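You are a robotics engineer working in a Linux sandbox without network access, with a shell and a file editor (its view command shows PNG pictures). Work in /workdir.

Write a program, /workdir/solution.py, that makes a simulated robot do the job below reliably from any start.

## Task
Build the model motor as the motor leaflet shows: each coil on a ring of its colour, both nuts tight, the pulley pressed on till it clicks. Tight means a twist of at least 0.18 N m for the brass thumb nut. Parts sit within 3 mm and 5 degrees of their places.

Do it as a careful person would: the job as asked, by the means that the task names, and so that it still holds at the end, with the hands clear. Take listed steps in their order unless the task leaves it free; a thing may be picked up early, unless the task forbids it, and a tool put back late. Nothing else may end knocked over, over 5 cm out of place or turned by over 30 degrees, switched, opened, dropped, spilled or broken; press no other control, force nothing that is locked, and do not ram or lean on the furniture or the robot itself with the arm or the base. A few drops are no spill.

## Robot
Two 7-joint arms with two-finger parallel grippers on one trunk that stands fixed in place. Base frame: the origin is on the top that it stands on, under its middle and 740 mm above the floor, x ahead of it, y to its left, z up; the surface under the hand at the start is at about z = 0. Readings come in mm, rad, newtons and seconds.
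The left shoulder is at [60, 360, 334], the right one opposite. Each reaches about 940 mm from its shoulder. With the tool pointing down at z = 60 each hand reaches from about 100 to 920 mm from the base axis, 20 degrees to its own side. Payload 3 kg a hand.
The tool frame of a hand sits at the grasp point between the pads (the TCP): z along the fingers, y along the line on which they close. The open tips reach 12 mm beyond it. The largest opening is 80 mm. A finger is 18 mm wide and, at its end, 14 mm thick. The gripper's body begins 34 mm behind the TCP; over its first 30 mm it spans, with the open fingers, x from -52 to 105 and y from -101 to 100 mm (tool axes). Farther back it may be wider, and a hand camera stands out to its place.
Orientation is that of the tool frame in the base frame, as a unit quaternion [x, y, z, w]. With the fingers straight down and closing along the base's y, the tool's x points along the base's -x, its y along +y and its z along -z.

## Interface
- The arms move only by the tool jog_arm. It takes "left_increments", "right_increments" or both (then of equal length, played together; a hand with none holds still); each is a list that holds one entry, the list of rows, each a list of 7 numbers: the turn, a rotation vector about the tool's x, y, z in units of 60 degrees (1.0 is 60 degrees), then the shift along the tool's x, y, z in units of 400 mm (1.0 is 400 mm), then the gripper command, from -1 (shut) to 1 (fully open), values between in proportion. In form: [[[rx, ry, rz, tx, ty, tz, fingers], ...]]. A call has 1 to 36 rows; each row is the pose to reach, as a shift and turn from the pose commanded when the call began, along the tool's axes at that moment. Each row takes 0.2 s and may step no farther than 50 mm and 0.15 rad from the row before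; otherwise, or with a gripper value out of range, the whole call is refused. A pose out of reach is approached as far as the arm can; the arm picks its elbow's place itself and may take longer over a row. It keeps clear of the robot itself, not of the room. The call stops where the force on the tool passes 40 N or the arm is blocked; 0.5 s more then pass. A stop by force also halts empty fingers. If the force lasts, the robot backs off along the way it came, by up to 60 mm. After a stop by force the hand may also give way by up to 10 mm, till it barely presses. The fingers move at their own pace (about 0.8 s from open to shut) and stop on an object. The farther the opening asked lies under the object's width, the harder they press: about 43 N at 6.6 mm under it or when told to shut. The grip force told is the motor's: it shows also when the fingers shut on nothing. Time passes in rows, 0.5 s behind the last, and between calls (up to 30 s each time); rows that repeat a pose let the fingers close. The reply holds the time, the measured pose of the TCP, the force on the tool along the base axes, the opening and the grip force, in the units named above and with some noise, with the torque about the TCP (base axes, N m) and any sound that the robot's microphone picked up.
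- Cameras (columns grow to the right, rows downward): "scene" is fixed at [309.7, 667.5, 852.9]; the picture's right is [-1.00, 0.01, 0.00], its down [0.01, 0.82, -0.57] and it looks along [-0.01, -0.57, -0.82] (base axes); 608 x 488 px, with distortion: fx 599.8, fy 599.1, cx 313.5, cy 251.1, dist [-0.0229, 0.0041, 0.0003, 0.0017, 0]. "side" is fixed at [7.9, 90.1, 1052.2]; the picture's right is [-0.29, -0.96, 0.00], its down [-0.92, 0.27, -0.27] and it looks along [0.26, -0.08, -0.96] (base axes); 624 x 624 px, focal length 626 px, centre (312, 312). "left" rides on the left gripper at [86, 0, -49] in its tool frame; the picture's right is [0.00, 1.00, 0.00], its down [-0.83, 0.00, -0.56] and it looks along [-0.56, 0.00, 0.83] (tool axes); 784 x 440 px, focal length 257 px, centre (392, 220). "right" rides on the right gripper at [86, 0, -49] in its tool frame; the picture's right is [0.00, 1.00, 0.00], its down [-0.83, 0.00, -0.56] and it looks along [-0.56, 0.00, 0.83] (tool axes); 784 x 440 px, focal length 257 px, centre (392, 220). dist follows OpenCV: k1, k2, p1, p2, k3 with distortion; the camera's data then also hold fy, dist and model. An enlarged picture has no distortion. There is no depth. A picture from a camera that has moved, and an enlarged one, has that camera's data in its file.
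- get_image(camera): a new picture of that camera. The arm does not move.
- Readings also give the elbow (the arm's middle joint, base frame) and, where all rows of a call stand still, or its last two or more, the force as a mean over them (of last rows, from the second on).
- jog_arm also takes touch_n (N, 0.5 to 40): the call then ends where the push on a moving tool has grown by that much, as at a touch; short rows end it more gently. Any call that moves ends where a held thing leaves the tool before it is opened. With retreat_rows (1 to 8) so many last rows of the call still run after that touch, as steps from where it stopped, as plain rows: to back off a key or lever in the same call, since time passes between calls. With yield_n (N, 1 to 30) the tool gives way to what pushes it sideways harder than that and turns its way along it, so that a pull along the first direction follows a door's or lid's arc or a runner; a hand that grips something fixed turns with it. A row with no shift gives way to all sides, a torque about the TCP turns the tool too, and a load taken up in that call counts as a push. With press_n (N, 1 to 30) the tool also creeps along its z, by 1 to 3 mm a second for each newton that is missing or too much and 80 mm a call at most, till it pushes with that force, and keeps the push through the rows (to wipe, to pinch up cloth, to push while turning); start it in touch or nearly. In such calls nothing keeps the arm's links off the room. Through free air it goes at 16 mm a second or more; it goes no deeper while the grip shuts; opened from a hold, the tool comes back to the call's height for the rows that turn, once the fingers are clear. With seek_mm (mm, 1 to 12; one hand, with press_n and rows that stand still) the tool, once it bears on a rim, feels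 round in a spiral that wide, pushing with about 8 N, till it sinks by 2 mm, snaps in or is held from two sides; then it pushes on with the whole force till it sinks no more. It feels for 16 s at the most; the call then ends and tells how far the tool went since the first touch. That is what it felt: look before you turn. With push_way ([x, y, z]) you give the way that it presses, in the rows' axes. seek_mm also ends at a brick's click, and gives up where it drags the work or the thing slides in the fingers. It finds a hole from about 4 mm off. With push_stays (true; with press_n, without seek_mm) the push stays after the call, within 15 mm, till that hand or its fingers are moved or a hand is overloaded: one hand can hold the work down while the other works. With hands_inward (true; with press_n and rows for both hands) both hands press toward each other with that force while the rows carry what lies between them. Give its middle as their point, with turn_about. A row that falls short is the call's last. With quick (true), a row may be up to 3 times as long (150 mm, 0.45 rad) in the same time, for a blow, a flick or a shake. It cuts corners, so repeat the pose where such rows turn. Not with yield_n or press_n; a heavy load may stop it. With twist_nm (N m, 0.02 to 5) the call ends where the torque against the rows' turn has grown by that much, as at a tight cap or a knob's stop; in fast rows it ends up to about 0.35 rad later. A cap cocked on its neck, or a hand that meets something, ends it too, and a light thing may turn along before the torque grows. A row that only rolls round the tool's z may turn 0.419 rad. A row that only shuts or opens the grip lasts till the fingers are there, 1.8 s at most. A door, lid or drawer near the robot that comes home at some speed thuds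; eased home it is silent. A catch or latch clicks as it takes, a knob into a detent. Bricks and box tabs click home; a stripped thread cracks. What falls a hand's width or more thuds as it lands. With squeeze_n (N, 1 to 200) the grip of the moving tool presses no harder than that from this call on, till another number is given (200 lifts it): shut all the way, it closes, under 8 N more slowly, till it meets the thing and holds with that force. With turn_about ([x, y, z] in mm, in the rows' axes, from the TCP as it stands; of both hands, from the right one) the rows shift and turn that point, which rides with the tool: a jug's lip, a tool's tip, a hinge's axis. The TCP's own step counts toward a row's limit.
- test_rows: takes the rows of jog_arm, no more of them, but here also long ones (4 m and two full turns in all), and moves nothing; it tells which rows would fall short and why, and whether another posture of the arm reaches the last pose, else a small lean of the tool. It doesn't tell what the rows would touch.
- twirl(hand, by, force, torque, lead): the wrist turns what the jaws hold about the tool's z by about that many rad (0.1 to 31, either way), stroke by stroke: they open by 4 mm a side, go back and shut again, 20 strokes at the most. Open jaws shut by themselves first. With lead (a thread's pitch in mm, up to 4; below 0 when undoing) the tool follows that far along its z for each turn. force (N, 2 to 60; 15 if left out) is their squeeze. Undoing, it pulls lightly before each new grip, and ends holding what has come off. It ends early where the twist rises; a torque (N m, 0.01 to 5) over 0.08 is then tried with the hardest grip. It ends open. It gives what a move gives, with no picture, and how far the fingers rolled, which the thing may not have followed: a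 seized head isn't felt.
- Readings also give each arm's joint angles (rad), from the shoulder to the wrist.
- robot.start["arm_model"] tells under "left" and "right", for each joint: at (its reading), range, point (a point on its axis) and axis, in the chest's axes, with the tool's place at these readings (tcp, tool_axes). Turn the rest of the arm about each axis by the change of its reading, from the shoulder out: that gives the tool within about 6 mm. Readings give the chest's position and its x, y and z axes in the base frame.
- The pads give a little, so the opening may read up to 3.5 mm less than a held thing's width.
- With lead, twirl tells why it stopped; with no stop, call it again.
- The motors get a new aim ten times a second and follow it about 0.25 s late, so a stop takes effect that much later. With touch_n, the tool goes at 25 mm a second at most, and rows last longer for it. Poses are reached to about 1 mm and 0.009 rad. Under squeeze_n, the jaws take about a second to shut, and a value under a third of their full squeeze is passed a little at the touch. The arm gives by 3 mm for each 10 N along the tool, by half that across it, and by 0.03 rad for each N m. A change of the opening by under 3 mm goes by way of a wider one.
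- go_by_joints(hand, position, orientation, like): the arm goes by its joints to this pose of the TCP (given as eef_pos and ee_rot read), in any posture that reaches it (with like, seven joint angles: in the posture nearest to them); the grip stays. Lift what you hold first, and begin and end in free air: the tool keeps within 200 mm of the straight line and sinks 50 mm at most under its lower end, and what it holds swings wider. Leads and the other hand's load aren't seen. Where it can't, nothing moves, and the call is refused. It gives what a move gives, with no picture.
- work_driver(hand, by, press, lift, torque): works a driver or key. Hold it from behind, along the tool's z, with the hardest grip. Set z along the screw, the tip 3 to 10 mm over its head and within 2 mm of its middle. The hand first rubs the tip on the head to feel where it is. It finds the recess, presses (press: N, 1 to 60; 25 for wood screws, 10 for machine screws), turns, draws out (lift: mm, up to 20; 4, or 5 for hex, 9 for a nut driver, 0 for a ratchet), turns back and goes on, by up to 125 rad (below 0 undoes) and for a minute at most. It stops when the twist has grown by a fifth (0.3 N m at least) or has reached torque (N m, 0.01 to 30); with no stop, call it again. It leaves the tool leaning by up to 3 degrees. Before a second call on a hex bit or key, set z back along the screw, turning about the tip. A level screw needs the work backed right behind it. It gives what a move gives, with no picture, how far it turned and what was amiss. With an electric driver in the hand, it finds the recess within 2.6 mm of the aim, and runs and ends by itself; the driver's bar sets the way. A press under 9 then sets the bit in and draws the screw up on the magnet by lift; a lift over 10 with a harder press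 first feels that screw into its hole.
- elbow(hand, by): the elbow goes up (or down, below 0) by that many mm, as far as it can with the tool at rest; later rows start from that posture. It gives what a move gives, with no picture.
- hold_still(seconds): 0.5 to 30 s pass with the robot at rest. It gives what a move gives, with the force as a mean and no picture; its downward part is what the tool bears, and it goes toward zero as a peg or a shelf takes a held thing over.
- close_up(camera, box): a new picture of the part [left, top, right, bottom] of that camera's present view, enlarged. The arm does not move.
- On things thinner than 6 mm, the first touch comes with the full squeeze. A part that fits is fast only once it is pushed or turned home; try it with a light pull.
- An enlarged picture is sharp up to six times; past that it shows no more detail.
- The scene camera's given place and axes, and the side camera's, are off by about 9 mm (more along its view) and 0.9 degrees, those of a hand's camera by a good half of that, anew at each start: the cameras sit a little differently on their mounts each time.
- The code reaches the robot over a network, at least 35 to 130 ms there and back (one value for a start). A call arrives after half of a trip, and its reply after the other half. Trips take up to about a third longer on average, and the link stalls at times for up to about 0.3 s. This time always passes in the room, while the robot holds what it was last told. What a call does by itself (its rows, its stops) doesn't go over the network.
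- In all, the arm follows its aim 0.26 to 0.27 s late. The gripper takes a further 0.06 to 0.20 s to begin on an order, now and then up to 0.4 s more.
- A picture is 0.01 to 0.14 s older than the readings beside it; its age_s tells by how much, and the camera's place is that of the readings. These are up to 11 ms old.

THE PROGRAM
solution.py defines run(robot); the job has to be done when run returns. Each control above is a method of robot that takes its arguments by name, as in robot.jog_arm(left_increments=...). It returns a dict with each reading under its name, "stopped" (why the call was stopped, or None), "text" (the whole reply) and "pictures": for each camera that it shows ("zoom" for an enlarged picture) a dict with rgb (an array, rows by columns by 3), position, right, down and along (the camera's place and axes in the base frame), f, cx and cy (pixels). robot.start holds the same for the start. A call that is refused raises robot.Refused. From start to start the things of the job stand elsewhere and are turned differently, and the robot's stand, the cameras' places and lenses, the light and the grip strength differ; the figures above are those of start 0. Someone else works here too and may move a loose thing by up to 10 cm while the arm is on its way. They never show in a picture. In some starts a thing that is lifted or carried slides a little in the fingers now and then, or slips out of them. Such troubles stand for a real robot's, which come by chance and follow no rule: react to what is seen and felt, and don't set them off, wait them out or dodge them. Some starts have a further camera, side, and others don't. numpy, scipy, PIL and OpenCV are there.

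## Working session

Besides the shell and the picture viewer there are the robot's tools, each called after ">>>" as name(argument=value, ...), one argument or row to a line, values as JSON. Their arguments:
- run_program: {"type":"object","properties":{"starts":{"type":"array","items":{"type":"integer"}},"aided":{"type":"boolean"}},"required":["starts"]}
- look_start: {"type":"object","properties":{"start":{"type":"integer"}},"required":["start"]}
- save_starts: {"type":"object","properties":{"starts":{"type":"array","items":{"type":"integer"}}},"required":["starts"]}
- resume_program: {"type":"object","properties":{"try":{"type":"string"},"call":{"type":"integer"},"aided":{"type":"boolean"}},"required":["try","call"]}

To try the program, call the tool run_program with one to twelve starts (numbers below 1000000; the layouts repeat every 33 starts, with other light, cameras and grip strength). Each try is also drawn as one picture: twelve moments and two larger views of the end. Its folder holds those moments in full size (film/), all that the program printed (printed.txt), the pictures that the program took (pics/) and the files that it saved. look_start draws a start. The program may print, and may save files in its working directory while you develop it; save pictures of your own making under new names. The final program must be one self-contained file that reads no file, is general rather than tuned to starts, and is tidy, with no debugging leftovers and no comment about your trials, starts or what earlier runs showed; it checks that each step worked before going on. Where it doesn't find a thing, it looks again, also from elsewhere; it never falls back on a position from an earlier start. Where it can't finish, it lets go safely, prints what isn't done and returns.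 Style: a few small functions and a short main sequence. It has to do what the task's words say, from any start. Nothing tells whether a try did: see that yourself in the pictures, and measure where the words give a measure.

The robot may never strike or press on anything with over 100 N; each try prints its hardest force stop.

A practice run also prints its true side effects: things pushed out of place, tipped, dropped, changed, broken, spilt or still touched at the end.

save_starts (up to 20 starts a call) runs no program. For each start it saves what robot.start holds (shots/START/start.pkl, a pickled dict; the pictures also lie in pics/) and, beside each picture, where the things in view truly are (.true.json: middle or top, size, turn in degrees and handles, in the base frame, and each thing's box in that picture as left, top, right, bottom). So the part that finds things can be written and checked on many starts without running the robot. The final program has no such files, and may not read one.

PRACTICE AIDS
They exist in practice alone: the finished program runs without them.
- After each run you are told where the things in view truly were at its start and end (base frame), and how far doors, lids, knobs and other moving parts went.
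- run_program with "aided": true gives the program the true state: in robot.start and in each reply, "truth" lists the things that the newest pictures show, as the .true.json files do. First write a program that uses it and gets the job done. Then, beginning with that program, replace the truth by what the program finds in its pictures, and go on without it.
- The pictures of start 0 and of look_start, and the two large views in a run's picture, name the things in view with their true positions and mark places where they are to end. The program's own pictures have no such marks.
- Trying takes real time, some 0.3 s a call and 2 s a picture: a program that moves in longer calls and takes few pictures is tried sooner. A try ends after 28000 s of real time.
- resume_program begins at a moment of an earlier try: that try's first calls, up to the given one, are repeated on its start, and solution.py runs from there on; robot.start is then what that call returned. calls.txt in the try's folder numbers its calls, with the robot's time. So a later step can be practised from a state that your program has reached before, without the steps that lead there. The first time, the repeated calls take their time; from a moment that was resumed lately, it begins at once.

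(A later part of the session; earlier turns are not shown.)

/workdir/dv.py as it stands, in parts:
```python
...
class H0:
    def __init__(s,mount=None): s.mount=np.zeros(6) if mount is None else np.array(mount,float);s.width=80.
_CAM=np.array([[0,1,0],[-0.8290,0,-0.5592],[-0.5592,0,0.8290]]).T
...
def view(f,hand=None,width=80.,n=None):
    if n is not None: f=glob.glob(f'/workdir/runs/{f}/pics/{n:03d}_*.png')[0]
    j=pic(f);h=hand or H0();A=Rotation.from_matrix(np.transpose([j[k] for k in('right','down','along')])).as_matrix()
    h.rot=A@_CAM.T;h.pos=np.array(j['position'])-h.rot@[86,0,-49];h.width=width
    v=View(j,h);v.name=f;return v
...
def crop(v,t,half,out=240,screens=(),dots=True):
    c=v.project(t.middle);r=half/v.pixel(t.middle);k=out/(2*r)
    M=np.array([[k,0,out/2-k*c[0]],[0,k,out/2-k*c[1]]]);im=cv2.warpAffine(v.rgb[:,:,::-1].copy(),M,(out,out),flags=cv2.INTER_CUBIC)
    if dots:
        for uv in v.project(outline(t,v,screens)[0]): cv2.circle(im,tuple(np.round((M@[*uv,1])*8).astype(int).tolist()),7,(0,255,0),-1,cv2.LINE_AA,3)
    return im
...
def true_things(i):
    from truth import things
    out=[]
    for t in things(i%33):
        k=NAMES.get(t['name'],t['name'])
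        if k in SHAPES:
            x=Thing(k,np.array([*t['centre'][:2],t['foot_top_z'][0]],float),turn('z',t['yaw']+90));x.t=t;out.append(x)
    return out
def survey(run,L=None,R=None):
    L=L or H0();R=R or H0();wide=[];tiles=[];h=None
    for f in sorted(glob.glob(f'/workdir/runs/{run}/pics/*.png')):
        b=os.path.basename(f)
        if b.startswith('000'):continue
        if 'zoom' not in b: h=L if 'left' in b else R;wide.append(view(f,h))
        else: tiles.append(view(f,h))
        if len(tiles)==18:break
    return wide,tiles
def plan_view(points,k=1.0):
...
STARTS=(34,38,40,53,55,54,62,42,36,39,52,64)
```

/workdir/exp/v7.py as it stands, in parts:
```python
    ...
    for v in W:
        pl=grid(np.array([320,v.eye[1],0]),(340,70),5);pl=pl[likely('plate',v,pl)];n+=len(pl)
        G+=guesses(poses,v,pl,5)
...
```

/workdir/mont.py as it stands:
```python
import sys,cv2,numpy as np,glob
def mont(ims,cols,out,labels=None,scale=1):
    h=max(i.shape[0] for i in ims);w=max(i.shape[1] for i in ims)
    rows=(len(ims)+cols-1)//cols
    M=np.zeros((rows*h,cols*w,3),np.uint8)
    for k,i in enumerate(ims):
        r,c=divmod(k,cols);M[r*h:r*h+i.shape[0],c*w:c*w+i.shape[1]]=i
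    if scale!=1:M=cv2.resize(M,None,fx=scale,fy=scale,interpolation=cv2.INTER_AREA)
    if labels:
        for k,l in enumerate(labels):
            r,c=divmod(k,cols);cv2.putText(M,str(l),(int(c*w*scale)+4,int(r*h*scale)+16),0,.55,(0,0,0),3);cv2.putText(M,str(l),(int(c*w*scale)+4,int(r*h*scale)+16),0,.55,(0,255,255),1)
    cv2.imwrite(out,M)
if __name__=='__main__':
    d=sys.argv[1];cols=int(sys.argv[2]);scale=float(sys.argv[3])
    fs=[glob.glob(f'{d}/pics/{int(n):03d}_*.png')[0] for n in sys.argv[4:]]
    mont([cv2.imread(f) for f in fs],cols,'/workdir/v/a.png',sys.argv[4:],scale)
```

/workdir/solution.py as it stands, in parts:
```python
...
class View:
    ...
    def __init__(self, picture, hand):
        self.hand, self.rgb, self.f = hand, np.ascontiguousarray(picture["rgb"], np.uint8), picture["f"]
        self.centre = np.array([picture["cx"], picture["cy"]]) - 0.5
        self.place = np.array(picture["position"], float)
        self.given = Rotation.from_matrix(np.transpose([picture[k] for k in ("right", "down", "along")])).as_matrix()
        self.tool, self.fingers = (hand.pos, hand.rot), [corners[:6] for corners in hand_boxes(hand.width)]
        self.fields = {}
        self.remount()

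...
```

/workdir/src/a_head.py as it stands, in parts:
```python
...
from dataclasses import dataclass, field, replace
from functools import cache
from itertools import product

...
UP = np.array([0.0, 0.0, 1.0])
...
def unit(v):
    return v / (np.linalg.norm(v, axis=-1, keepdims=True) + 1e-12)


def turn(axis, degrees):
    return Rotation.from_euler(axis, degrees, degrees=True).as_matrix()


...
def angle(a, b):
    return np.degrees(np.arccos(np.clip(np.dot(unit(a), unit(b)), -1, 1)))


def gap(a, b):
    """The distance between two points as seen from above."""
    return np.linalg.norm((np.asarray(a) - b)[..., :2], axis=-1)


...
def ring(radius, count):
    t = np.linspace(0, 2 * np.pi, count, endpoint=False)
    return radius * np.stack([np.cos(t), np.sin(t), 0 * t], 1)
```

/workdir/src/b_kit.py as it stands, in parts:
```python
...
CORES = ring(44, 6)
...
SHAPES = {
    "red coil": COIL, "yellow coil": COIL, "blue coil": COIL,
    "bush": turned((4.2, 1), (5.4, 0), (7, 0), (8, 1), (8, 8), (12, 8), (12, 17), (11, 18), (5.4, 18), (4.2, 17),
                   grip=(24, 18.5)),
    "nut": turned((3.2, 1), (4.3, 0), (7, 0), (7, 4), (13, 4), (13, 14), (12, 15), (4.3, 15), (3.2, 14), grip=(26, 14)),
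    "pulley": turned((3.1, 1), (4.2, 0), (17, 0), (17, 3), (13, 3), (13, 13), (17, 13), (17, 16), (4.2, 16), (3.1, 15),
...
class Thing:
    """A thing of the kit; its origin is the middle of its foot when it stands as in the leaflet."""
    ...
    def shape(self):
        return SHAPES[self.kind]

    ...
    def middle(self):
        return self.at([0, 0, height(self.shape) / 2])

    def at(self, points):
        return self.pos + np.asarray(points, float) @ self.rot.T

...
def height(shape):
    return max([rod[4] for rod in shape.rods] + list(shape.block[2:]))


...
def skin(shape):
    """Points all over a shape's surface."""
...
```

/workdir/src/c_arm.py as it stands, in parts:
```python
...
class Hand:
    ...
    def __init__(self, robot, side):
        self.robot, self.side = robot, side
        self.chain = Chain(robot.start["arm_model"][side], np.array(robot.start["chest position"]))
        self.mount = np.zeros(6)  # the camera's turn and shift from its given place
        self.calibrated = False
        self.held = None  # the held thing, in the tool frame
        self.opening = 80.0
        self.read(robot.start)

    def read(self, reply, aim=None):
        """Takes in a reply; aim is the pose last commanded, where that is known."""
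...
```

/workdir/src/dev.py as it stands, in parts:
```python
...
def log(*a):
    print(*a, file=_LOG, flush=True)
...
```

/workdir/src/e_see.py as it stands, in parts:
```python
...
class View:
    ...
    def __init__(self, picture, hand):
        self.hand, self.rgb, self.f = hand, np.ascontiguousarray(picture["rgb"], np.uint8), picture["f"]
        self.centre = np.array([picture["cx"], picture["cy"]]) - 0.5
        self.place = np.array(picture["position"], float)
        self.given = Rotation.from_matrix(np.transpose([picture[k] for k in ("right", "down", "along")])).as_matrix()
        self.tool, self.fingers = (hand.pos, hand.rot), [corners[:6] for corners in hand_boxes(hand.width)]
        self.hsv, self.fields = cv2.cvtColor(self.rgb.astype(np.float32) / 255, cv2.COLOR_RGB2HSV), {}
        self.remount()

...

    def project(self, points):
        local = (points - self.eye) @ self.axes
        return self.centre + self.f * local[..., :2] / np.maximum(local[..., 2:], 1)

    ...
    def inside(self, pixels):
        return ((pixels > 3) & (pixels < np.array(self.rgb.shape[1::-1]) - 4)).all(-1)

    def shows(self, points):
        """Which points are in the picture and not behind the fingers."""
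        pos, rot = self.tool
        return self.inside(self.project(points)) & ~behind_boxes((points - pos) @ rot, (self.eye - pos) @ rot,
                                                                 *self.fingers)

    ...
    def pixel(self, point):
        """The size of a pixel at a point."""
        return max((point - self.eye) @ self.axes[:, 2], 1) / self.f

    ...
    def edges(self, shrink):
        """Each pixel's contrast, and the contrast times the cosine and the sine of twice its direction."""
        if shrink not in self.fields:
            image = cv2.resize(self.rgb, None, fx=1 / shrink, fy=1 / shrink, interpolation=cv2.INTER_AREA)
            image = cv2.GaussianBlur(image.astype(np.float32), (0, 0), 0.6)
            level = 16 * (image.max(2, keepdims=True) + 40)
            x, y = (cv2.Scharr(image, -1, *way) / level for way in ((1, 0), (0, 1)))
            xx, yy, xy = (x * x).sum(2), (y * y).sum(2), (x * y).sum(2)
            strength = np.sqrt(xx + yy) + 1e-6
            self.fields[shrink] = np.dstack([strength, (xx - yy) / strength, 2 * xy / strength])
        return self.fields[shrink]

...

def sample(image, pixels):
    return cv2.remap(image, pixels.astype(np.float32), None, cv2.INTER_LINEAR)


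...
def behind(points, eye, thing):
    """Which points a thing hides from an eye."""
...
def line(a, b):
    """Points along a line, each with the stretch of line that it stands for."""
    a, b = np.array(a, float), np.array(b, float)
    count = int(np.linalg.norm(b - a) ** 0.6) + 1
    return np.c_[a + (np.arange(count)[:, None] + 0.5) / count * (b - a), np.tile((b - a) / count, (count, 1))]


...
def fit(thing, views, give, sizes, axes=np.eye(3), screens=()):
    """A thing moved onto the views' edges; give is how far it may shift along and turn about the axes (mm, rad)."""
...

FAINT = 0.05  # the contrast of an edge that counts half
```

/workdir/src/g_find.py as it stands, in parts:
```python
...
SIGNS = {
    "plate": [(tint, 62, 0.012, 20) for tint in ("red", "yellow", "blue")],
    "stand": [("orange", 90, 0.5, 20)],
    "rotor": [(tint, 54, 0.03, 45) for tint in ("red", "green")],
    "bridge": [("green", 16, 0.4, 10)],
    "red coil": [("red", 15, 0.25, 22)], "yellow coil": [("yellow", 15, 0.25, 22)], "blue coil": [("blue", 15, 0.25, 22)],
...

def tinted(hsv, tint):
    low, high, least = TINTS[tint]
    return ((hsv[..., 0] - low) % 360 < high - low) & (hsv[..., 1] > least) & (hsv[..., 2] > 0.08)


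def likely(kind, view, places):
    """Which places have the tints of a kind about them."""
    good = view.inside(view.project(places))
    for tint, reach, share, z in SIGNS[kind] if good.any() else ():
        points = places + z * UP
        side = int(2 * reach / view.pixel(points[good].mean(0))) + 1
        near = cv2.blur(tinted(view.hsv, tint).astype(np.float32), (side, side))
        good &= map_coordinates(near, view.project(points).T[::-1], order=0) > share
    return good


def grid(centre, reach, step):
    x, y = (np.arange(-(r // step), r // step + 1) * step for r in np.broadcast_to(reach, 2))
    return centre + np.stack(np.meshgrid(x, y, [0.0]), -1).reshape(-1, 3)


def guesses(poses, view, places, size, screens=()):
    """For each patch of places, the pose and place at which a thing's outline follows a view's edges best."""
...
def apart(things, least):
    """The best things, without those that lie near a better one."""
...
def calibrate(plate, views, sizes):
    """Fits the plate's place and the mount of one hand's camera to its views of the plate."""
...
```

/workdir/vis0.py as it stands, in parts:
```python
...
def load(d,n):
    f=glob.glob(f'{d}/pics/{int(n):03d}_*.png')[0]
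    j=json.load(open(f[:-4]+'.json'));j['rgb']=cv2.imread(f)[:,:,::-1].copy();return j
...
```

```bash
cd /workdir && python3 - <<'E'
s=open('/workdir/src/g_find.py').read()
a=s.index('def likely');b=s.index('def grid')
s=s[:a]+'''def likely(kind, view, places):
    """Those places that have the tints of a kind about them."""
    places = places[view.inside(view.project(places))]
    for tint, reach, share, z in SIGNS[kind]:
        if len(places):
            side = int(2 * reach / view.pixel(places.mean(0) + z * UP)) + 1
            near = cv2.blur(tinted(view.hsv, tint).astype(np.float32), (side, side))
            places = places[map_coordinates(near, view.project(places + z * UP).T[::-1], order=0) > share]
    return places


'''+s[b:]
open('/workdir/src/g_find.py','w').write(s)
E
sed -i "s/pl=pl\[likely('plate',v,pl)\]/pl=likely('plate',v,pl)/" exp/v7.py; python3 exp/v7.py
```

```text
34 922 1.1 [0.7  0.29 0.27 0.23] [0.78 0.23 0.23 0.16] [310.81  29.38   6.2 ]
     7 [313.26  31.73   0.3 ] -0.1 0.8 [-0.32 -0.22  3.5 ] [3.67 4.94 1.89] 1.9
     6 [314.16  25.83   0.3 ] 0.0 0.81 [-0.05 -0.01  2.51] [7.42 2.66 1.55] 2.4
38 2046 2.2 [0.68 0.27 0.26 0.25] [0.8  0.05 0.27 0.2 ] [311.8   32.41   9.07]
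     7 [309.86  30.86   0.3 ] -0.1 0.81 [-0.88 -0.15  7.03] [-3.93 -2.08 -0.78] 2.9
     6 [322.73  31.19   0.3 ] 0.1 0.81 [-0.72 -1.16  1.71] [-8.84 -1.32 -5.99] 3.4
40 353 0.9 [0.15 0.14 0.13 0.13] [0.12 0.11 0.13 0.11] [224.35 -39.5   15.7 ]
     6 [221.53 -43.74   0.3 ] 152.5 0.09 [ 0.01  0.01 -1.88] [-5.93  0.53 -0.72] 1.6
     7 [218.77 -48.79   0.3 ] 148.2 0.11 [-0.02  0.07  4.14] [ 7.18 -0.98  1.75] 2.2
53 288 0.6 [0.67 0.12 0.12 0.11] [0.78 0.05 0.1  0.09] [317.1   26.63   8.76]
     7 [318.73  22.     0.3 ] -0.0 0.8 [0.07 1.16 5.78] [-7.5   2.69  0.56] 1.3
     6 [315.09  29.13   0.3 ] -0.0 0.82 [ 0.15 -0.18 14.56] [ 1.2  -6.55 -1.12] 1.9
55 23 0.3 [ 0.11 -0.  ] [0.08 0.  ] [306.25 379.   -10.27]
     8 [304.01 380.68   0.3 ] 10.6 0.07 [-0.01 -0.08 -0.01] [11.39 -0.3   1.63] 1.0
     4 [302.93 373.94   0.3 ] 15.7 -0.03 [-0.02  0.03  0.09] [-0.06 -0.77  0.04] 1.2
54 1327 1.6 [0.66 0.25 0.22 0.22] [0.76 0.22 0.18 0.14] [ 315.52 -271.67    2.08]
     4 [ 313.1  -267.34    0.3 ] -0.3 0.59 [ 0.1   0.1  -2.07] [-1.17  1.31  0.96] 1.9
     8 [ 316.36 -267.32    0.3 ] 0.0 0.8 [-0.15  0.08 -0.44] [-8.08 -0.64 10.53] 2.6
62 1055 1.3 [0.69 0.32 0.27 0.26] [0.8  0.32 0.15 0.1 ] [267.21 -24.8    3.25]
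     6 [264.65 -28.24   0.3 ] -0.0 0.81 [-0.2   0.42 17.15] [ 0.16 14.34 -3.24] 1.9
     7 [270.25 -22.36   0.3 ] 0.0 0.81 [-0.09 -0.13  0.75] [-6.1  -6.46 -8.76] 2.3
42 1460 1.6 [0.69 0.29 0.28 0.26] [0.79 0.26 0.16 0.12] [311.09 -65.5    2.31]
     6 [319.3 -72.4   0.3] 0.0 0.8 [-0.15 -0.03  2.29] [-1.44 -2.44  0.57] 2.2
     7 [314.62 -65.75   0.3 ] -0.0 0.82 [ 0.13 -0.33 -0.19] [-0.82 -6.77 -3.67] 2.6
36 827 1.2 [0.6  0.2  0.18 0.15] [0.71 0.25 0.15 0.13] [310.81 132.84  -1.65]
     8 [314.45 131.8    0.3 ] 0.0 0.78 [ 0.06  0.11 -5.98] [-1.85  8.82 -3.78] 1.9
     5 [310.55 130.33   0.3 ] -0.1 0.75 [ 0.04 -0.15 -0.91] [-6.22  0.91  1.63] 2.3
39 1448 1.6 [0.69 0.33 0.27 0.25] [0.8  0.19 0.22 0.24] [316.43  24.23   1.52]
     7 [316.63  23.39   0.3 ] -0.0 0.81 [-0.6  -0.09 -0.79] [-2.44  1.24 -1.01] 2.3
     6 [314.68  29.16   0.3 ] 0.0 0.8 [-0.2  -0.21  8.36] [-0.14 10.48  8.79] 2.8
52 1100 1.5 [0.7  0.26 0.25 0.17] [0.8  0.15 0.2  0.18] [317.88 227.83  11.24]
     8 [317.82 227.89   0.3 ] 0.0 0.83 [-0.11 -0.23  7.89] [ 0.41 -1.19 10.02] 2.2
     4 [308.49 228.82   0.3 ] 0.0 0.74 [-0.04 -0.06 -0.34] [-2.83 -1.97  1.39] 2.5
64 1833 2.1 [0.69 0.32 0.29 0.25] [0.73 0.2  0.16 0.21] [312.8   27.89   3.5 ]
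     7 [313.92  27.56   0.3 ] -0.1 0.76 [-0.17 -0.12 -0.07] [-1.53  1.82  3.15] 2.8
     6 [314.33  25.59   0.3 ] -0.0 0.82 [ 0.3  -0.24 15.83] [ 7.19 -6.29  4.72] 3.3
```

```bash
cd /workdir && python3 - <<'E'
s=open('/workdir/src/e_see.py').read()
s=s.replace("        self.hsv, self.fields = cv2.cvtColor(self.rgb.astype(np.float32) / 255, cv2.COLOR_RGB2HSV), {}\n","        self.fields = {}\n")
s=s.replace('''    def project(self, points):''','''    @cached_property
    def hsv(self):
        return cv2.cvtColor((self.rgb / self.hand.white).astype(np.float32) / 255, cv2.COLOR_RGB2HSV)

    def project(self, points):''')
s=s.replace('''def sample(image''','''def white_of(views):
    """A camera's colour cast, from the bright, pale surfaces that it saw."""
    pixels = np.vstack([view.rgb[::8, ::8].reshape(-1, 3) for view in views]) + 1.0
    pixels = pixels[pixels.max(1) < 250]
    pale = pixels[pixels.min(1) > np.percentile(pixels.min(1), 65)]
    return np.median(pale / pale.mean(1, keepdims=True), 0)


def sample(image''')
open('/workdir/src/e_see.py','w').write(s)
s=open('/workdir/src/a_head.py').read()
s=s.replace("import cache\n","import cache, cached_property\n")
open('/workdir/src/a_head.py','w').write(s)
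s=open('/workdir/src/c_arm.py').read()
s=s.replace("        self.mount = np.zeros(6)  # the camera's turn and shift from its given place\n","        self.mount = np.zeros(6)  # the camera's shift and turn from its given place\n        self.white = np.ones(3)\n")
open('/workdir/src/c_arm.py','w').write(s)
s=open('/workdir/dv.py').read()
s=s.replace("s.width=80.","s.width=80.;s.white=np.ones(3)")
s=s.replace("    return wide,tiles","    for h in(L,R):h.white=white_of([v for v in wide if v.hand is h])\n    return wide,tiles")
s+='''
PLATES={34:(315,30),38:(315,30),40:(315,-70),53:(315,30),55:(265,-420),54:(315,-270),62:(265,-20),42:(315,-70),36:(315,130),39:(315,30),52:(315,230),64:(315,30)}
def calibrated(s):
    m=pickle.load(open('/workdir/v/mounts.pkl','rb'))[s];L,R=H0(m[0]),H0(m[1]);W,T=survey(f'019_start{s}',L,R)
    return L,R,W,T,Thing('plate',np.array([*PLATES[s],.3]))
'''
open('/workdir/dv.py','w').write(s)
E
cat > exp/v8.py <<'E'
import sys;sys.path.insert(0,'/workdir')
from dv import *
out={}
for s in STARTS:
    L,R=H0(),H0();W,T=survey(f'019_start{s}',L,R);P=Thing('plate',np.array([*PLATES[s],.3]))
    for h in (L,R):
        vs=sorted([v for v in W if v.hand is h],key=lambda v:gap(v.eye,P.pos))[:4]
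        vs+=[v for v in T if v.hand is h and abs(v.eye[1]-P.pos[1])<200]
        p=calibrate(P,vs,(12,8,6,4,3,2,1.4,1,1));d=P.pos-p.pos
        if p.score>.5: h.mount[:3]+=vs[0].given.T@d
        else: h.mount[:]=0
        print(s,h.white,p.score.round(2),d[:2],end=' | ')
    print()
    out[s]=(L.mount,R.mount)
pickle.dump(out,open('v/mounts.pkl','wb'))
import collections
C=collections.defaultdict(list);S=collections.defaultdict(list)
def col(v,pts):
    c=np.median(sample((v.rgb/v.hand.white/255).astype(np.float32),v.project(pts)[None])[0],0)
    h=cv2.cvtColor(c[None,None].astype(np.float32),cv2.COLOR_RGB2HSV)[0,0];h[0]=(h[0]+60)%360-60;return h
for s in STARTS:
    L,R,W,T,P=calibrated(s)
    for t in true_things(s):
        if t.t.get('tilt',0)>3: continue
        vs=[v for v in T if abs(v.eye[1]-t.pos[1])<150]
        g=fit(t,vs,[5,5,0,0,0,.1*(t.kind=='bridge')],(2,1.4,1,1));S[t.kind].append((g.score,gap(g.pos,t.pos)))
        top=t.shape.circles[-3] if t.kind not in('bridge','spacer','rotor') else None
        r={'bush':8.3,'nut':8.3,'pulley':10,'spacer':6,'bridge':12,'rotor':25}.get(t.kind,10.5);z=43 if t.kind=='rotor' else height(t.shape)
        for v in vs: C[t.kind].append(col(v,g.at(ring(r,16)+z*UP)))
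    for v in W:
        if abs(v.eye[1]-P.pos[1])<75:
            for k,n in enumerate(('ring yellow','ring blue','ring red')): C[n].append(col(v,P.at(ring(15.7,16)+CORES[k]+20*UP)))
            C['mat'].append(col(v,P.at(line((90,-90,0),(90,90,0))[:,:3])))
            C['plate'].append(col(v,P.at(line((68,-90,20),(68,90,20))[:,:3])))
    sp=[t for t in true_things(s) if t.kind=='spacer']
    for v in T:
        if abs(v.eye[1]-sp[0].pos[1])<100: C['wood'].append(col(v,(sp[0].pos+sp[1].pos)/2+ring(10,10)+[-30,20,0]))
for k,c in C.items():
    c=np.array(c);q=(0,5,50,95,100);print(f'{k:12s}',len(c),'hue',np.percentile(c[:,0],q).round(),'sat',np.percentile(c[:,1],q),'val',np.percentile(c[:,2],q))
for k,c in S.items(): c=np.array(c);print(f'{k:12s}','score',np.percentile(c[:,0],(0,10,50,100)),'err',np.percentile(c[:,1],(50,90,100)))
E
python3 exp/v8.py
```

```text
34 [1.04 1.02 0.94] 0.8 [ 1.71 -1.73] | 34 [1.05 1.03 0.92] 0.81 [0.81 4.16] | 
38 [1.06 1.03 0.91] 0.81 [ 5.12 -0.85] | 38 [1.09 1.02 0.88] 0.81 [-7.75 -1.17] | 
40 [1.14 1.01 0.85] 0.74 [-1.49  0.89] | 40 [1.06 1.02 0.91] 0.78 [-0.32  2.49] | 
53 [1.04 1.02 0.93] 0.8 [-3.71  7.97] | 53 [1.09 1.02 0.9 ] 0.82 [-0.08  0.85] | 
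55 [1.01 1.   0.99] 0.32 [ -6.   -19.03] | 55 [1.01 1.02 0.97] 0.74 [ 0.   -3.76] | 
54 [1.02 1.02 0.96] 0.59 [ 1.93 -2.67] | 54 [1.03 1.02 0.95] 0.8 [-1.36 -2.7 ] | 
62 [1.03 1.   0.97] 0.81 [0.36 8.2 ] | 62 [1.02 1.01 0.97] 0.81 [-5.24  2.32] | 
42 [0.99 1.03 0.98] 0.8 [-4.32  2.43] | 42 [0.99 1.02 0.99] 0.82 [ 0.35 -4.22] | 
36 [1.06 1.01 0.93] 0.78 [ 0.52 -1.78] | 36 [1.04 1.01 0.95] 0.75 [ 4.43 -0.31] | 
39 [1.02 1.01 0.97] 0.81 [-1.62  6.57] | 39 [0.98 1.02 1.  ] 0.8 [0.33 0.8 ] | 
52 [1.08 1.02 0.9 ] 0.83 [-2.8   2.09] | 52 [1.06 1.01 0.93] 0.74 [6.53 1.17] | 
64 [0.96 1.   1.04] 0.76 [1.06 2.42] | 64 [0.93 1.01 1.07] 0.82 [0.66 4.4 ] | 
bridge       36 hue [137. 137. 139. 141. 142.] sat [0.48 0.52 0.55 0.59 0.6 ] val [0.28 0.31 0.36 0.44 0.46]
pulley       38 hue [17. 18. 19. 21. 22.] sat [0.62 0.74 0.85 0.9  0.91] val [0.31 0.42 0.69 0.81 0.85]
blue coil    77 hue [  0. 186. 222. 223. 224.] sat [0.   0.5  0.77 0.81 0.83] val [0.   0.24 0.49 0.62 0.66]
nut          79 hue [37. 38. 40. 47. 53.] sat [0.54 0.68 0.77 0.8  0.84] val [0.24 0.27 0.46 0.84 0.99]
bush         61 hue [25. 26. 27. 29. 39.] sat [0.51 0.69 0.74 0.78 0.81] val [0.2  0.26 0.4  0.72 0.87]
rotor        34 hue [  0. 209. 220. 246. 252.] sat [0.   0.03 0.09 0.18 0.2 ] val [0.   0.08 0.11 0.13 0.15]
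red coil     75 hue [ -0.   1.   2.   3. 225.] sat [0.1  0.62 0.79 0.84 0.86] val [0.19 0.36 0.53 0.68 0.72]
spacer       74 hue [-51. -31. 221. 279. 300.] sat [0.   0.01 0.03 0.09 0.17] val [0.27 0.32 0.53 0.82 1.06]
yellow coil  76 hue [40. 41. 43. 47. 81.] sat [0.35 0.78 0.87 0.92 0.94] val [0.22 0.43 0.69 0.79 0.86]
ring yellow  21 hue [36. 37. 40. 41. 41.] sat [0.51 0.51 0.62 0.71 0.71] val [0.49 0.5  0.58 0.73 0.76]
ring blue    21 hue [223. 223. 225. 228. 229.] sat [0.38 0.41 0.6  0.69 0.71] val [0.28 0.31 0.37 0.44 0.46]
ring red     21 hue [-1. -1.  4.  5.  6.] sat [0.46 0.46 0.64 0.73 0.74] val [0.29 0.3  0.39 0.48 0.49]
mat          21 hue [204. 205. 207. 208. 208.] sat [0.38 0.39 0.41 0.44 0.45] val [0.3  0.31 0.38 0.44 0.45]
plate        21 hue [ 65.  66.  97. 177. 182.] sat [0.01 0.01 0.02 0.03 0.03] val [0.47 0.48 0.56 0.71 0.74]
wood         25 hue [30. 30. 32. 34. 34.] sat [0.52 0.52 0.55 0.58 0.59] val [0.44 0.46 0.58 0.75 0.83]
bridge       score [0.76 0.81 0.83 0.85] err [0.58 0.87 0.95]
pulley       score [0.72 0.74 0.81 0.88] err [0.58 0.85 1.04]
blue coil    score [0.6  0.66 0.74 0.81] err [0.53 0.99 1.43]
nut          score [0.59 0.65 0.74 0.83] err [0.52 0.78 0.87]
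bush         score [0.61 0.66 0.71 0.82] err [0.46 0.66 0.86]
rotor        score [0.76 0.77 0.79 0.83] err [0.51 0.96 1.51]
red coil     score [0.49 0.68 0.76 0.82] err [0.66 1.   1.28]
spacer       score [0.5  0.56 0.69 0.76] err [0.58 1.68 2.08]
yellow coil  score [0.63 0.7  0.73 0.82] err [0.58 0.98 0.99]
```

```bash
cd /workdir
python3 - <<'E'
s=open('/workdir/src/g_find.py').read()
a=s.index('TINTS =');b=s.index('def tinted')
s=s[:a]+'''TINTS = {"red": (-14, 11, 0.35), "orange": (12, 24, 0.5), "bronze": (22, 34, 0.55), "wood": (26, 38, 0.38),
         "yellow": (33, 60, 0.38), "green": (120, 147, 0.38), "blue": (214, 240, 0.3),
         "steel": (0, 360, -1)}  # from hue, to hue, least saturation
# The tints of each kind, how near its middle they show, the least share that they have there, and at what height.
SIGNS = {
    "plate": (("red", "yellow", "blue"), 62, 0.012, 20), "stand": (("wood",), 90, 0.4, 20),
    "rotor": (("red", "green"), 54, 0.02, 45), "bridge": (("green",), 16, 0.4, 10),
    "red coil": (("red",), 15, 0.12, 20), "yellow coil": (("yellow",), 15, 0.12, 20),
    "blue coil": (("blue",), 15, 0.12, 20), "pulley": (("orange",), 17, 0.2, 15),
    "bush": (("bronze",), 12, 0.15, 15), "nut": (("yellow",), 13, 0.2, 13), "spacer": (("steel",), 8, 0, 0),
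}
TILTS = {"rotor": (0, 34, 132), "bush": (0, 90, 180), "nut": (0, 90, 180)}
SURE = 0.45  # the score from which a thing counts as seen


'''+s[b:]
a=s.index('def likely');b=s.index('def grid')
s=s[:a]+'''def likely(kind, view, places):
    """Those places that have the tints of a kind about them."""
    tints, reach, share, z = SIGNS[kind]
    places = places[view.inside(view.project(places + z * UP))]
    for tint in tints:
        if len(places):
            side = int(2 * reach / view.pixel(places.mean(0) + z * UP)) + 1
            near = cv2.blur(tinted(view.hsv, tint).astype(np.float32), (side, side))
            places = places[map_coordinates(near, view.project(places + z * UP).T[::-1], order=0) > share]
    return places


def resting(kind):
    """The ways in which a kind can lie on a level surface, with its middle over the origin."""
    shape, poses = SHAPES[kind], []
    for tilt in TILTS.get(kind, (0,) if shape.block else (0, 90)):
        step = 6 if shape.block else 20 if tilt % 180 else 360
        for yaw in range(0, 360 if kind in TILTS else 180, step):
            thing = Thing(kind, np.zeros(3), turn("z", yaw) @ turn("y", tilt))
            thing.pos = -np.r_[thing.middle[:2], thing.at(skin(shape))[:, 2].min()]
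            poses.append(thing)
    return poses


def settled(thing, views, size, screens=()):
    """A thing that rests on something, fitted to views from a guess that is good to about size."""
    loose = thing.kind == "rotor"
    finest = max(0.3, min(view.pixel(thing.middle) for view in views))
    return fit(thing, views, [8, 8, 0.2 + 3 * loose, 0.1 * loose, 0.1 * loose, 0.2],
               [*np.geomspace(max(size, finest), finest, 4), finest], screens=screens)


def tint_share(thing, views):
    """How much of what shows of a thing has its tints."""
    points, hits = thing.at(skin(thing.shape)), [[]]
    for view in views:
        seen = points[view.shows(points) & ~behind(points + unit(view.eye - points), view.eye, thing)]
        column, row = view.project(seen).round().astype(int).T
        hits.append(np.any([tinted(view.hsv[row, column], tint) for tint in SIGNS[thing.kind][0]], 0))
    return np.hstack(hits).sum() / (len(np.hstack(hits)) + 1)


def search(kind, views, places, screens=()):
    """The things of a kind that views show at or near some places, the best first."""
    size, poses, rough = 4.0 if SIGNS[kind][1] > 50 or kind == "bridge" else 2.0, resting(kind), []
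    places = places[(places[:, :2] % size < 1).all(1)]
    nearest = np.argsort([gap(places, view.eye) + 1e4 * ~view.shows(places + 15 * UP) for view in views], 0)[:2]
    for k, view in enumerate(views):
        rough += guesses(poses, view, likely(kind, view, places[(nearest == k).any(0)]), size, screens)
    found = []
    for thing in apart([thing for thing in rough if thing.score > 0.25], 6)[:12]:
        best = sorted(views, key=lambda view: gap(view.eye, thing.pos))[:3]
        thing = settled(thing, best, size, screens)
        thing.share = tint_share(thing, best)
        found.append(thing)
    return apart(found, 15)


'''+s[b:]
open('/workdir/src/g_find.py','w').write(s)
E
cat > exp/v9.py <<'E'
import sys;sys.path.insert(0,'/workdir')
from dv import *
for s in map(int,sys.argv[1:]):
    L,R,W,T,P=calibrated(s);TT=true_things(s);print('==',s)
    places=grid(np.array([310,0,0]),(380,860),2)
    t=time.time();st=search('stand',W,places);print('stand',round(time.time()-t,1),[(f.score.round(2),f.pos[:2]) for f in st[:3]])
    def on(t,p,m=0): l=abs((p-t.pos)@t.rot);return (l[:,0]<t.shape.block[0]+m)&(l[:,1]<t.shape.block[1]+m)
    up=on(P,places)|on(st[0],places);places[up,2]=20
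    for k in SIGNS:
        if k in('plate','stand'):continue
        t=time.time();F=search(k,T,places[on(st[0],places)] if k=='spacer' else places);o=[]
        for f in F[:5]:
            m=min(TT,key=lambda x:gap(x.t['centre'],f.middle));d=gap(m.t['centre'],f.middle)
            o.append(f"{f.score:.2f}/{f.share:.2f}/t{angle(f.axis,UP):.0f}"+(f" OK{d:.1f}" if d<6 and m.kind==k else f" ({m.kind})" if d<12 else f" ({f.pos[0]:.0f},{f.pos[1]:.0f})"))
        print(f'{k:12s}',round(time.time()-t,1),' | '.join(o))
E
python3 exp/v9.py 34 53
```

```text
== 34
stand 4.1 [(np.float64(0.81), array([ 347.79, -258.25])), (np.float64(0.57), array([301.65, 511.7 ])), (np.float64(0.57), array([304.51, 530.22]))]
rotor        4.2 0.83/0.15/t0 OK0.4 | 0.20/0.10/t133 (363,-275) | 0.17/0.21/t40 (364,-291) | 0.17/0.06/t134 (357,-294) | 0.15/0.07/t129 (391,-296)
bridge       2.1 0.83/0.50/t0 OK0.6 | 0.62/0.51/t0 (455,179) | 0.52/0.43/t0 (453,150) | 0.44/0.38/t0 (463,256) | 0.44/0.32/t0 (465,285)
red coil     6.3 0.73/0.55/t0 OK0.8 | 0.71/0.53/t0 OK0.4 | 0.65/0.50/t0 (336,-11) | 0.61/0.53/t0 (291,65) | 0.44/0.17/t90 (428,-297)
yellow coil  6.8 0.82/0.81/t0 OK0.6 | 0.81/0.78/t0 OK0.4 | 0.65/0.05/t0 (336,-11) | 0.62/0.10/t0 (334,66) | 0.62/0.10/t0 (292,-11)
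blue coil    8.5 0.74/0.71/t0 OK0.3 | 0.73/0.38/t0 OK0.1 | 0.62/0.53/t0 (334,66) | 0.62/0.45/t0 (292,-11) | 0.49/0.35/t90 (340,621)
pulley       5.0 0.80/0.66/t0 OK0.3 | 0.34/0.20/t90 (235,486) | 0.32/0.20/t90 (261,483) | 0.27/0.09/t90 (177,132) | 0.19/0.24/t90 (172,155)
bush         9.7 0.72/0.27/t0 OK0.9 | 0.66/0.29/t0 OK0.3 | 0.52/0.11/t90 (378,475) | 0.49/0.14/t90 (378,551) | 0.33/0.43/t90 (274,483)
nut          6.9 0.80/0.71/t0 OK0.2 | 0.75/0.58/t0 OK0.5 | 0.72/0.20/t0 (336,66) | 0.71/0.19/t0 (293,-8) | 0.69/0.19/t0 (293,66)
spacer       1.2 0.72/0.99/t0 OK0.5 | 0.70/0.99/t0 OK0.2 | 0.27/0.93/t0 (rotor) | 0.26/0.96/t0 (287,-233) | 0.20/0.99/t0 (358,-328)
== 53
stand 4.7 [(np.float64(0.88), array([ 358.56, -206.02])), (np.float64(0.66), array([300.85, 537.01])), (np.float64(0.54), array([326.12, 530.39]))]
rotor        4.6 0.76/0.17/t34 OK1.0 | 0.25/0.10/t129 (440,-362) | 0.11/0.03/t130 (418,-332) | 0.09/0.04/t33 (560,-35) | 0.09/0.06/t33 (526,57)
bridge       1.7 0.82/0.64/t0 OK0.6 | 0.57/0.59/t0 (492,378) | 0.57/0.61/t0 (511,422) | 0.49/0.55/t0 (524,453) | 0.25/0.26/t0 (468,316)
red coil     6.3 0.82/0.77/t0 OK0.2 | 0.79/0.64/t0 OK1.1 | 0.65/0.58/t0 (296,66) | 0.63/0.47/t0 (336,-11) | 0.40/0.23/t90 (386,-365)
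yellow coil  7.3 0.82/0.76/t0 OK0.4 | 0.81/0.72/t0 OK1.0 | 0.65/0.07/t0 (296,66) | 0.63/0.06/t0 (336,-11) | 0.62/0.12/t0 (334,68)
blue coil    8.3 0.77/0.38/t0 OK0.5 | 0.72/0.43/t0 OK0.7 | 0.62/0.47/t0 (334,68) | 0.61/0.47/t0 (291,-7) | 0.52/0.25/t90 (224,684)
pulley       5.4 0.87/0.67/t0 OK0.7 | 0.35/0.18/t90 (236,477) | 0.33/0.04/t90 (430,129) | 0.32/0.26/t90 (251,485) | 0.25/0.12/t90 (451,86)
bush         9.7 0.79/0.31/t0 OK0.3 | 0.44/0.07/t90 (396,479) | 0.38/0.49/t90 (274,483) | 0.32/0.46/t180 (spacer) | 0.31/0.66/t90 (412,-277)
nut          8.1 0.80/0.73/t0 OK0.4 | 0.80/0.77/t0 OK0.1 | 0.72/0.19/t0 (293,-8) | 0.72/0.18/t0 (336,66) | 0.69/0.18/t0 (293,66)
spacer       1.1 0.75/0.99/t0 OK0.8 | 0.69/0.99/t0 OK0.8 | 0.32/0.99/t90 (280,-305) | 0.25/0.99/t90 (263,-125) | 0.23/0.99/t90 (269,-297)
```

```bash
cd /workdir && cat > exp/v10.py <<'E'
import sys;sys.path.insert(0,'/workdir')
from dv import *
ims=[]
for s in (34,38,40,53,55):
    L,R,W,T,P=calibrated(s)
    for t in true_things(s):
        if t.kind=='bush' and (t.t['tilt']>5):
            print(s,t.t)
            c=np.array(t.t['centre'],float);vs=sorted(T,key=lambda v:gap(v.eye,c))[:3]
            G=[g for v in vs[:2] for g in guesses(resting('bush'),v,grid(c*[1,1,0],6,2),2)]
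            F=[settled(g,vs,2) for g in G];f=max(F,key=lambda f:f.score);print([(g.score.round(2),round(angle(g.axis,UP))) for g in G],f.score,f.middle,f.axis,tint_share(f,vs))
            ims+=[crop(v,f,35,250,dots=d) for v in vs for d in (0,1)]
mont(ims,6,'v/a.png')
E
python3 exp/v10.py
```

```text
34 {'name': 'bronze bush', 'centre': [299.0, -101.0, 9.0], 'size': [24.0, 24.0, 18.0], 'yaw': -88.0, 'tilt': 180, 'foot_top_z': [0.0, 18.0], 'box': [330, 443, 353, 466]}
[(np.float64(0.81), 0), (np.float64(0.38), 0), (np.float64(0.74), 0), (np.float64(0.36), 0)] 0.7248322574990801 [ 298.79 -100.14    8.96] [0. 0. 1.] 0.2736842105263158
38 {'name': 'bronze bush', 'centre': [199.0, -354.0, 12.0], 'size': [24.0, 24.0, 18.0], 'yaw': 173.0, 'tilt': 90, 'foot_top_z': [-3.0, 26.0], 'box': [244, 227, 252, 236]}
[(np.float64(0.53), 0), (np.float64(0.34), 90), (np.float64(0.44), 0), (np.float64(0.51), 90)] 0.38346640523118636 [ 199.65 -356.95    8.98] [ 0. -0.  1.] 0.2736842105263158
40 {'name': 'bronze bush', 'centre': [369.0, -471.0, 12.0], 'size': [24.0, 24.0, 18.0], 'yaw': -176.0, 'tilt': 90, 'foot_top_z': [-3.0, 26.0]}
[(np.float64(0.46), 90), (np.float64(0.56), 0)] 0.4229070310307611 [ 369.14 -473.56    9.  ] [-0. -0.  1.] 0.15053763440860216
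53 {'name': 'bronze bush', 'centre': [240.0, -125.0, 12.0], 'size': [24.0, 24.0, 18.0], 'yaw': -83.0, 'tilt': 90, 'foot_top_z': [-5.0, 29.0], 'box': [383, 380, 398, 393]}
[(np.float64(0.42), 0), (np.float64(0.53), 0), (np.float64(0.38), 180), (np.float64(0.56), 0)] 0.37749965521971984 [ 237.45 -124.78    8.98] [ 0. -0.  1.] 0.23118279569892472
55 {'name': 'bronze bush', 'centre': [417.0, -486.0, 12.0], 'size': [24.0, 24.0, 18.0], 'yaw': -115.0, 'tilt': 90, 'foot_top_z': [-5.0, 29.0], 'box': [91, 362, 111, 382]}
[(np.float64(0.41), 90), (np.float64(0.25), 0), (np.float64(0.46), 0), (np.float64(0.4), 90), (np.float64(0.29), 180), (np.float64(0.15), 90), (np.float64(0.36), 180), (np.float64(0.29), 180)] 0.31290288924092674 [ 415.8  -490.     12.01] [-0.95  0.31 -0.  ] 0.3459715639810427
```

View /workdir/v/a.png

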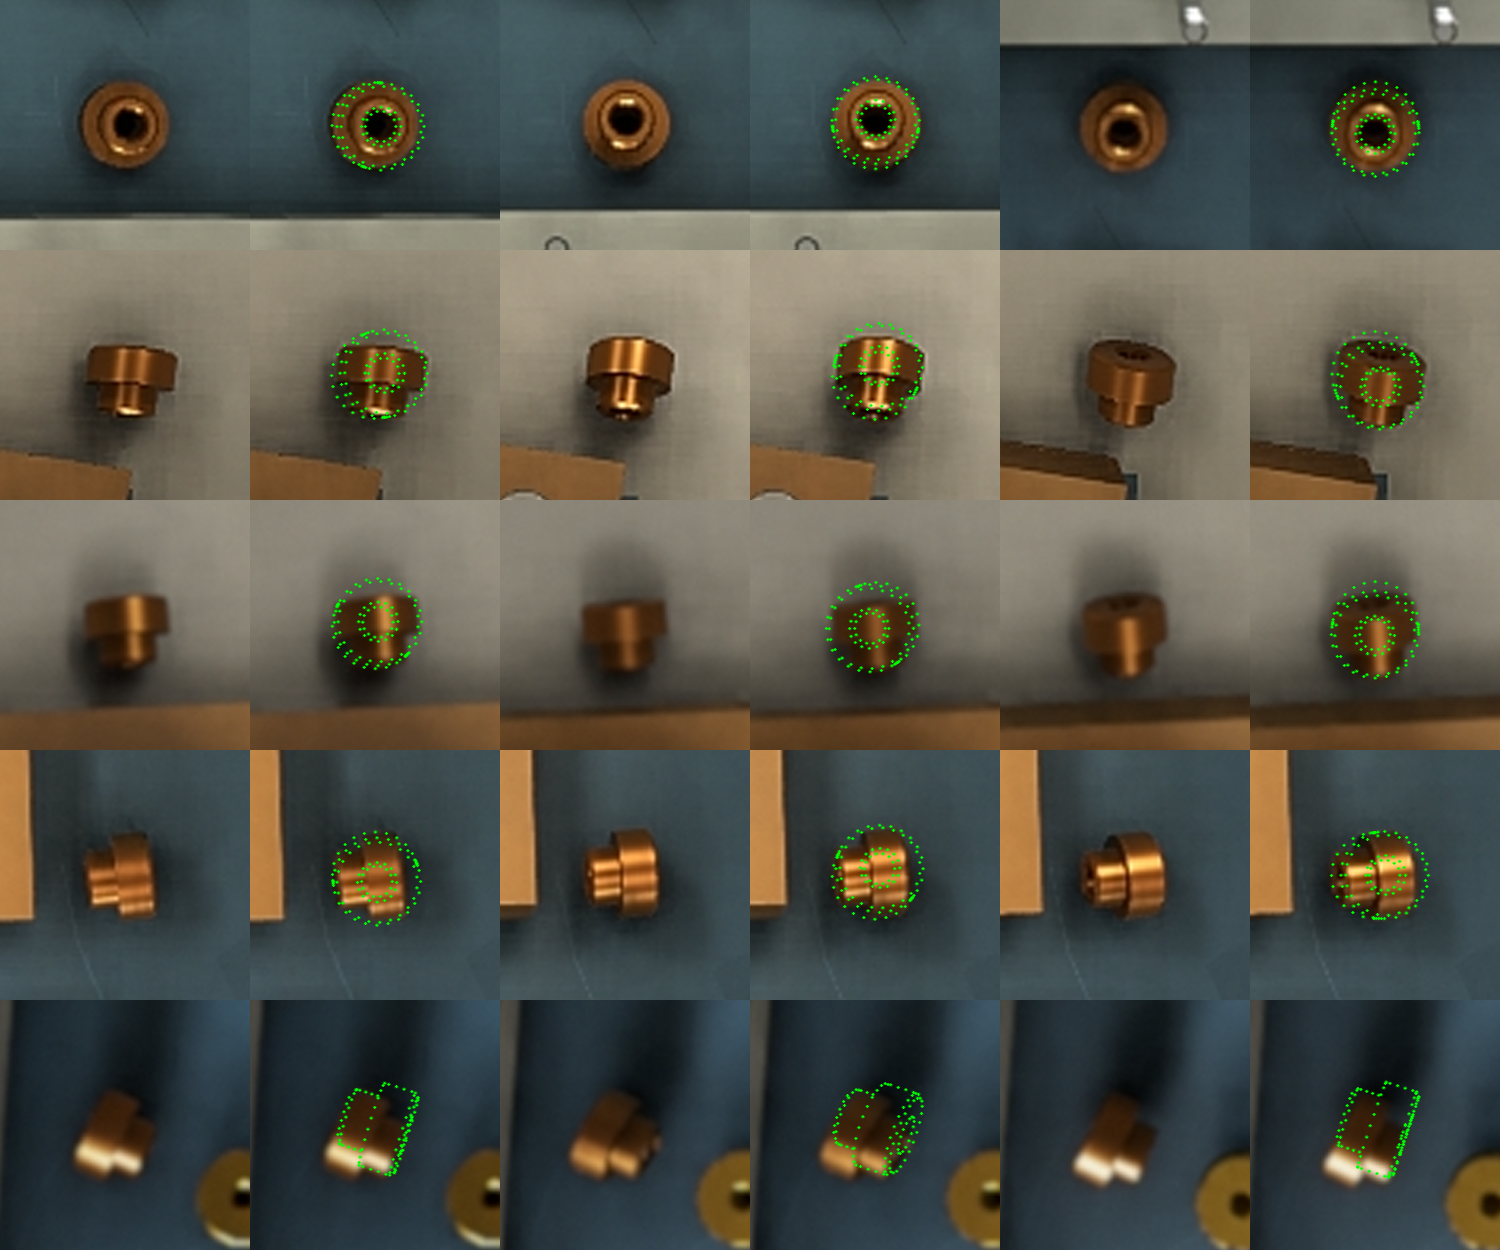

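```bash
cd /workdir && python3 - <<'E'
s=open('/workdir/src/e_see.py').read()
old=s[s.index("            level = 16"):s.index("            xx, yy, xy")]
new='''            logs = np.log(image + 25)
            logs -= np.float32(SHADE) * logs.mean(2, keepdims=True)
            x, y = (cv2.Scharr(logs, -1, *way) * np.float32(GAIN / 16) for way in ((1, 0), (0, 1)))
'''
s=s.replace(old,new)
s=s.replace("FAINT = 0.05","SHADE, GAIN = 0.0, 0.7\nFAINT = 0.05")
open('/workdir/src/e_see.py','w').write(s)
E
cat > exp/v10.py <<'E'
import sys;sys.path.insert(0,'/workdir')
import dv
from dv import *
D=[]
for s in (34,38,40,53,55):
    L,R,W,T,P=calibrated(s)
    for t in true_things(s):
        if t.kind=='bush':
            c=np.array(t.t['centre'],float);D.append((s,t,c,sorted(T,key=lambda v:gap(v.eye,c))[:3]))
for sh,g in ((0,.7),(.6,1.2),(.8,2)):
  dv.SHADE,dv.GAIN=sh,g;print('shade',sh)
  for s,t,c,vs in D:
    for v in vs:v.fields={}
    o=[]
    for tilt in (0,90,180):
        ps=[p for p in resting('bush') if abs(angle(p.axis,UP)-tilt)<1]
        G=apart([g for p in ps for g in guesses([p],vs[0],grid(c*[1,1,0],6,1.5),1.4)],-1)[:3]
        f=max([settled(g,vs,1.4) for g in G],key=lambda f:f.score)
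        o.append(f'{tilt}: {G[0].score:.2f}>{f.score:.2f} d{gap(f.middle,c):.1f}')
    print('  ',s,t.t['tilt'],' | '.join(o))
E
python3 exp/v10.py
```

```text
shade 0
   34 0 0: 0.71>0.68 d0.3 | 90: 0.38>0.34 d1.1 | 180: 0.60>0.46 d2.7
   34 180 0: 0.80>0.73 d1.0 | 90: 0.38>0.35 d4.0 | 180: 0.73>0.71 d0.7
   38 90 0: 0.47>0.38 d3.3 | 90: 0.39>0.50 d0.8 | 180: 0.39>0.27 d4.2
   38 0 0: 0.72>0.72 d0.1 | 90: 0.38>0.26 d3.8 | 180: 0.60>0.49 d2.5
   40 90 0: 0.47>0.42 d2.6 | 90: 0.48>0.40 d2.6 | 180: 0.37>0.28 d4.6
   40 0 0: 0.71>0.67 d0.6 | 90: 0.37>0.32 d1.8 | 180: 0.63>0.52 d1.3
   53 90 0: 0.46>0.33 d3.6 | 90: 0.38>0.49 d0.9 | 180: 0.39>0.31 d4.6
   53 0 0: 0.83>0.78 d0.3 | 90: 0.39>0.33 d2.1 | 180: 0.70>0.61 d1.0
   55 0 0: 0.73>0.67 d0.2 | 90: 0.44>0.29 d0.3 | 180: 0.63>0.51 d1.8
   55 90 0: 0.41>0.29 d2.5 | 90: 0.41>0.33 d4.2 | 180: 0.36>0.29 d4.8
shade 0.6
   34 0 0: 0.76>0.73 d0.3 | 90: 0.36>0.29 d1.4 | 180: 0.65>0.49 d2.8
   34 180 0: 0.84>0.79 d1.1 | 90: 0.39>0.32 d3.1 | 180: 0.75>0.73 d0.8
   38 90 0: 0.48>0.39 d2.7 | 90: 0.45>0.53 d0.8 | 180: 0.41>0.29 d4.1
   38 0 0: 0.81>0.75 d0.1 | 90: 0.39>0.28 d2.0 | 180: 0.66>0.53 d2.3
   40 90 0: 0.44>0.45 d2.4 | 90: 0.46>0.40 d2.8 | 180: 0.34>0.25 d5.1
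   40 0 0: 0.79>0.73 d0.7 | 90: 0.37>0.27 d4.9 | 180: 0.68>0.58 d1.0
   53 90 0: 0.52>0.42 d2.5 | 90: 0.41>0.50 d0.7 | 180: 0.44>0.34 d3.3
   53 0 0: 0.87>0.82 d0.5 | 90: 0.40>0.29 d3.7 | 180: 0.75>0.66 d1.3
   55 0 0: 0.78>0.73 d0.6 | 90: 0.41>0.31 d3.4 | 180: 0.69>0.57 d2.3
   55 90 0: 0.49>0.36 d2.7 | 90: 0.44>0.51 d0.7 | 180: 0.43>0.33 d4.4
shade 0.8
   34 0 0: 0.81>0.77 d0.3 | 90: 0.40>0.34 d2.0 | 180: 0.70>0.53 d2.6
   34 180 0: 0.88>0.83 d1.4 | 90: 0.40>0.34 d3.5 | 180: 0.77>0.75 d0.9
   38 90 0: 0.48>0.41 d2.7 | 90: 0.50>0.55 d0.8 | 180: 0.42>0.31 d4.1
   38 0 0: 0.86>0.78 d0.2 | 90: 0.40>0.30 d2.0 | 180: 0.72>0.58 d0.5
   40 90 0: 0.49>0.48 d2.3 | 90: 0.46>0.41 d2.9 | 180: 0.38>0.35 d2.6
   40 0 0: 0.85>0.76 d0.9 | 90: 0.39>0.28 d4.9 | 180: 0.73>0.64 d0.9
   53 90 0: 0.56>0.45 d2.3 | 90: 0.44>0.50 d0.6 | 180: 0.49>0.37 d3.1
   53 0 0: 0.90>0.84 d0.7 | 90: 0.41>0.32 d2.9 | 180: 0.79>0.71 d1.2
   55 0 0: 0.81>0.76 d0.5 | 90: 0.42>0.34 d2.7 | 180: 0.73>0.62 d2.2
   55 90 0: 0.53>0.40 d3.0 | 90: 0.46>0.53 d0.9 | 180: 0.47>0.35 d4.1
```

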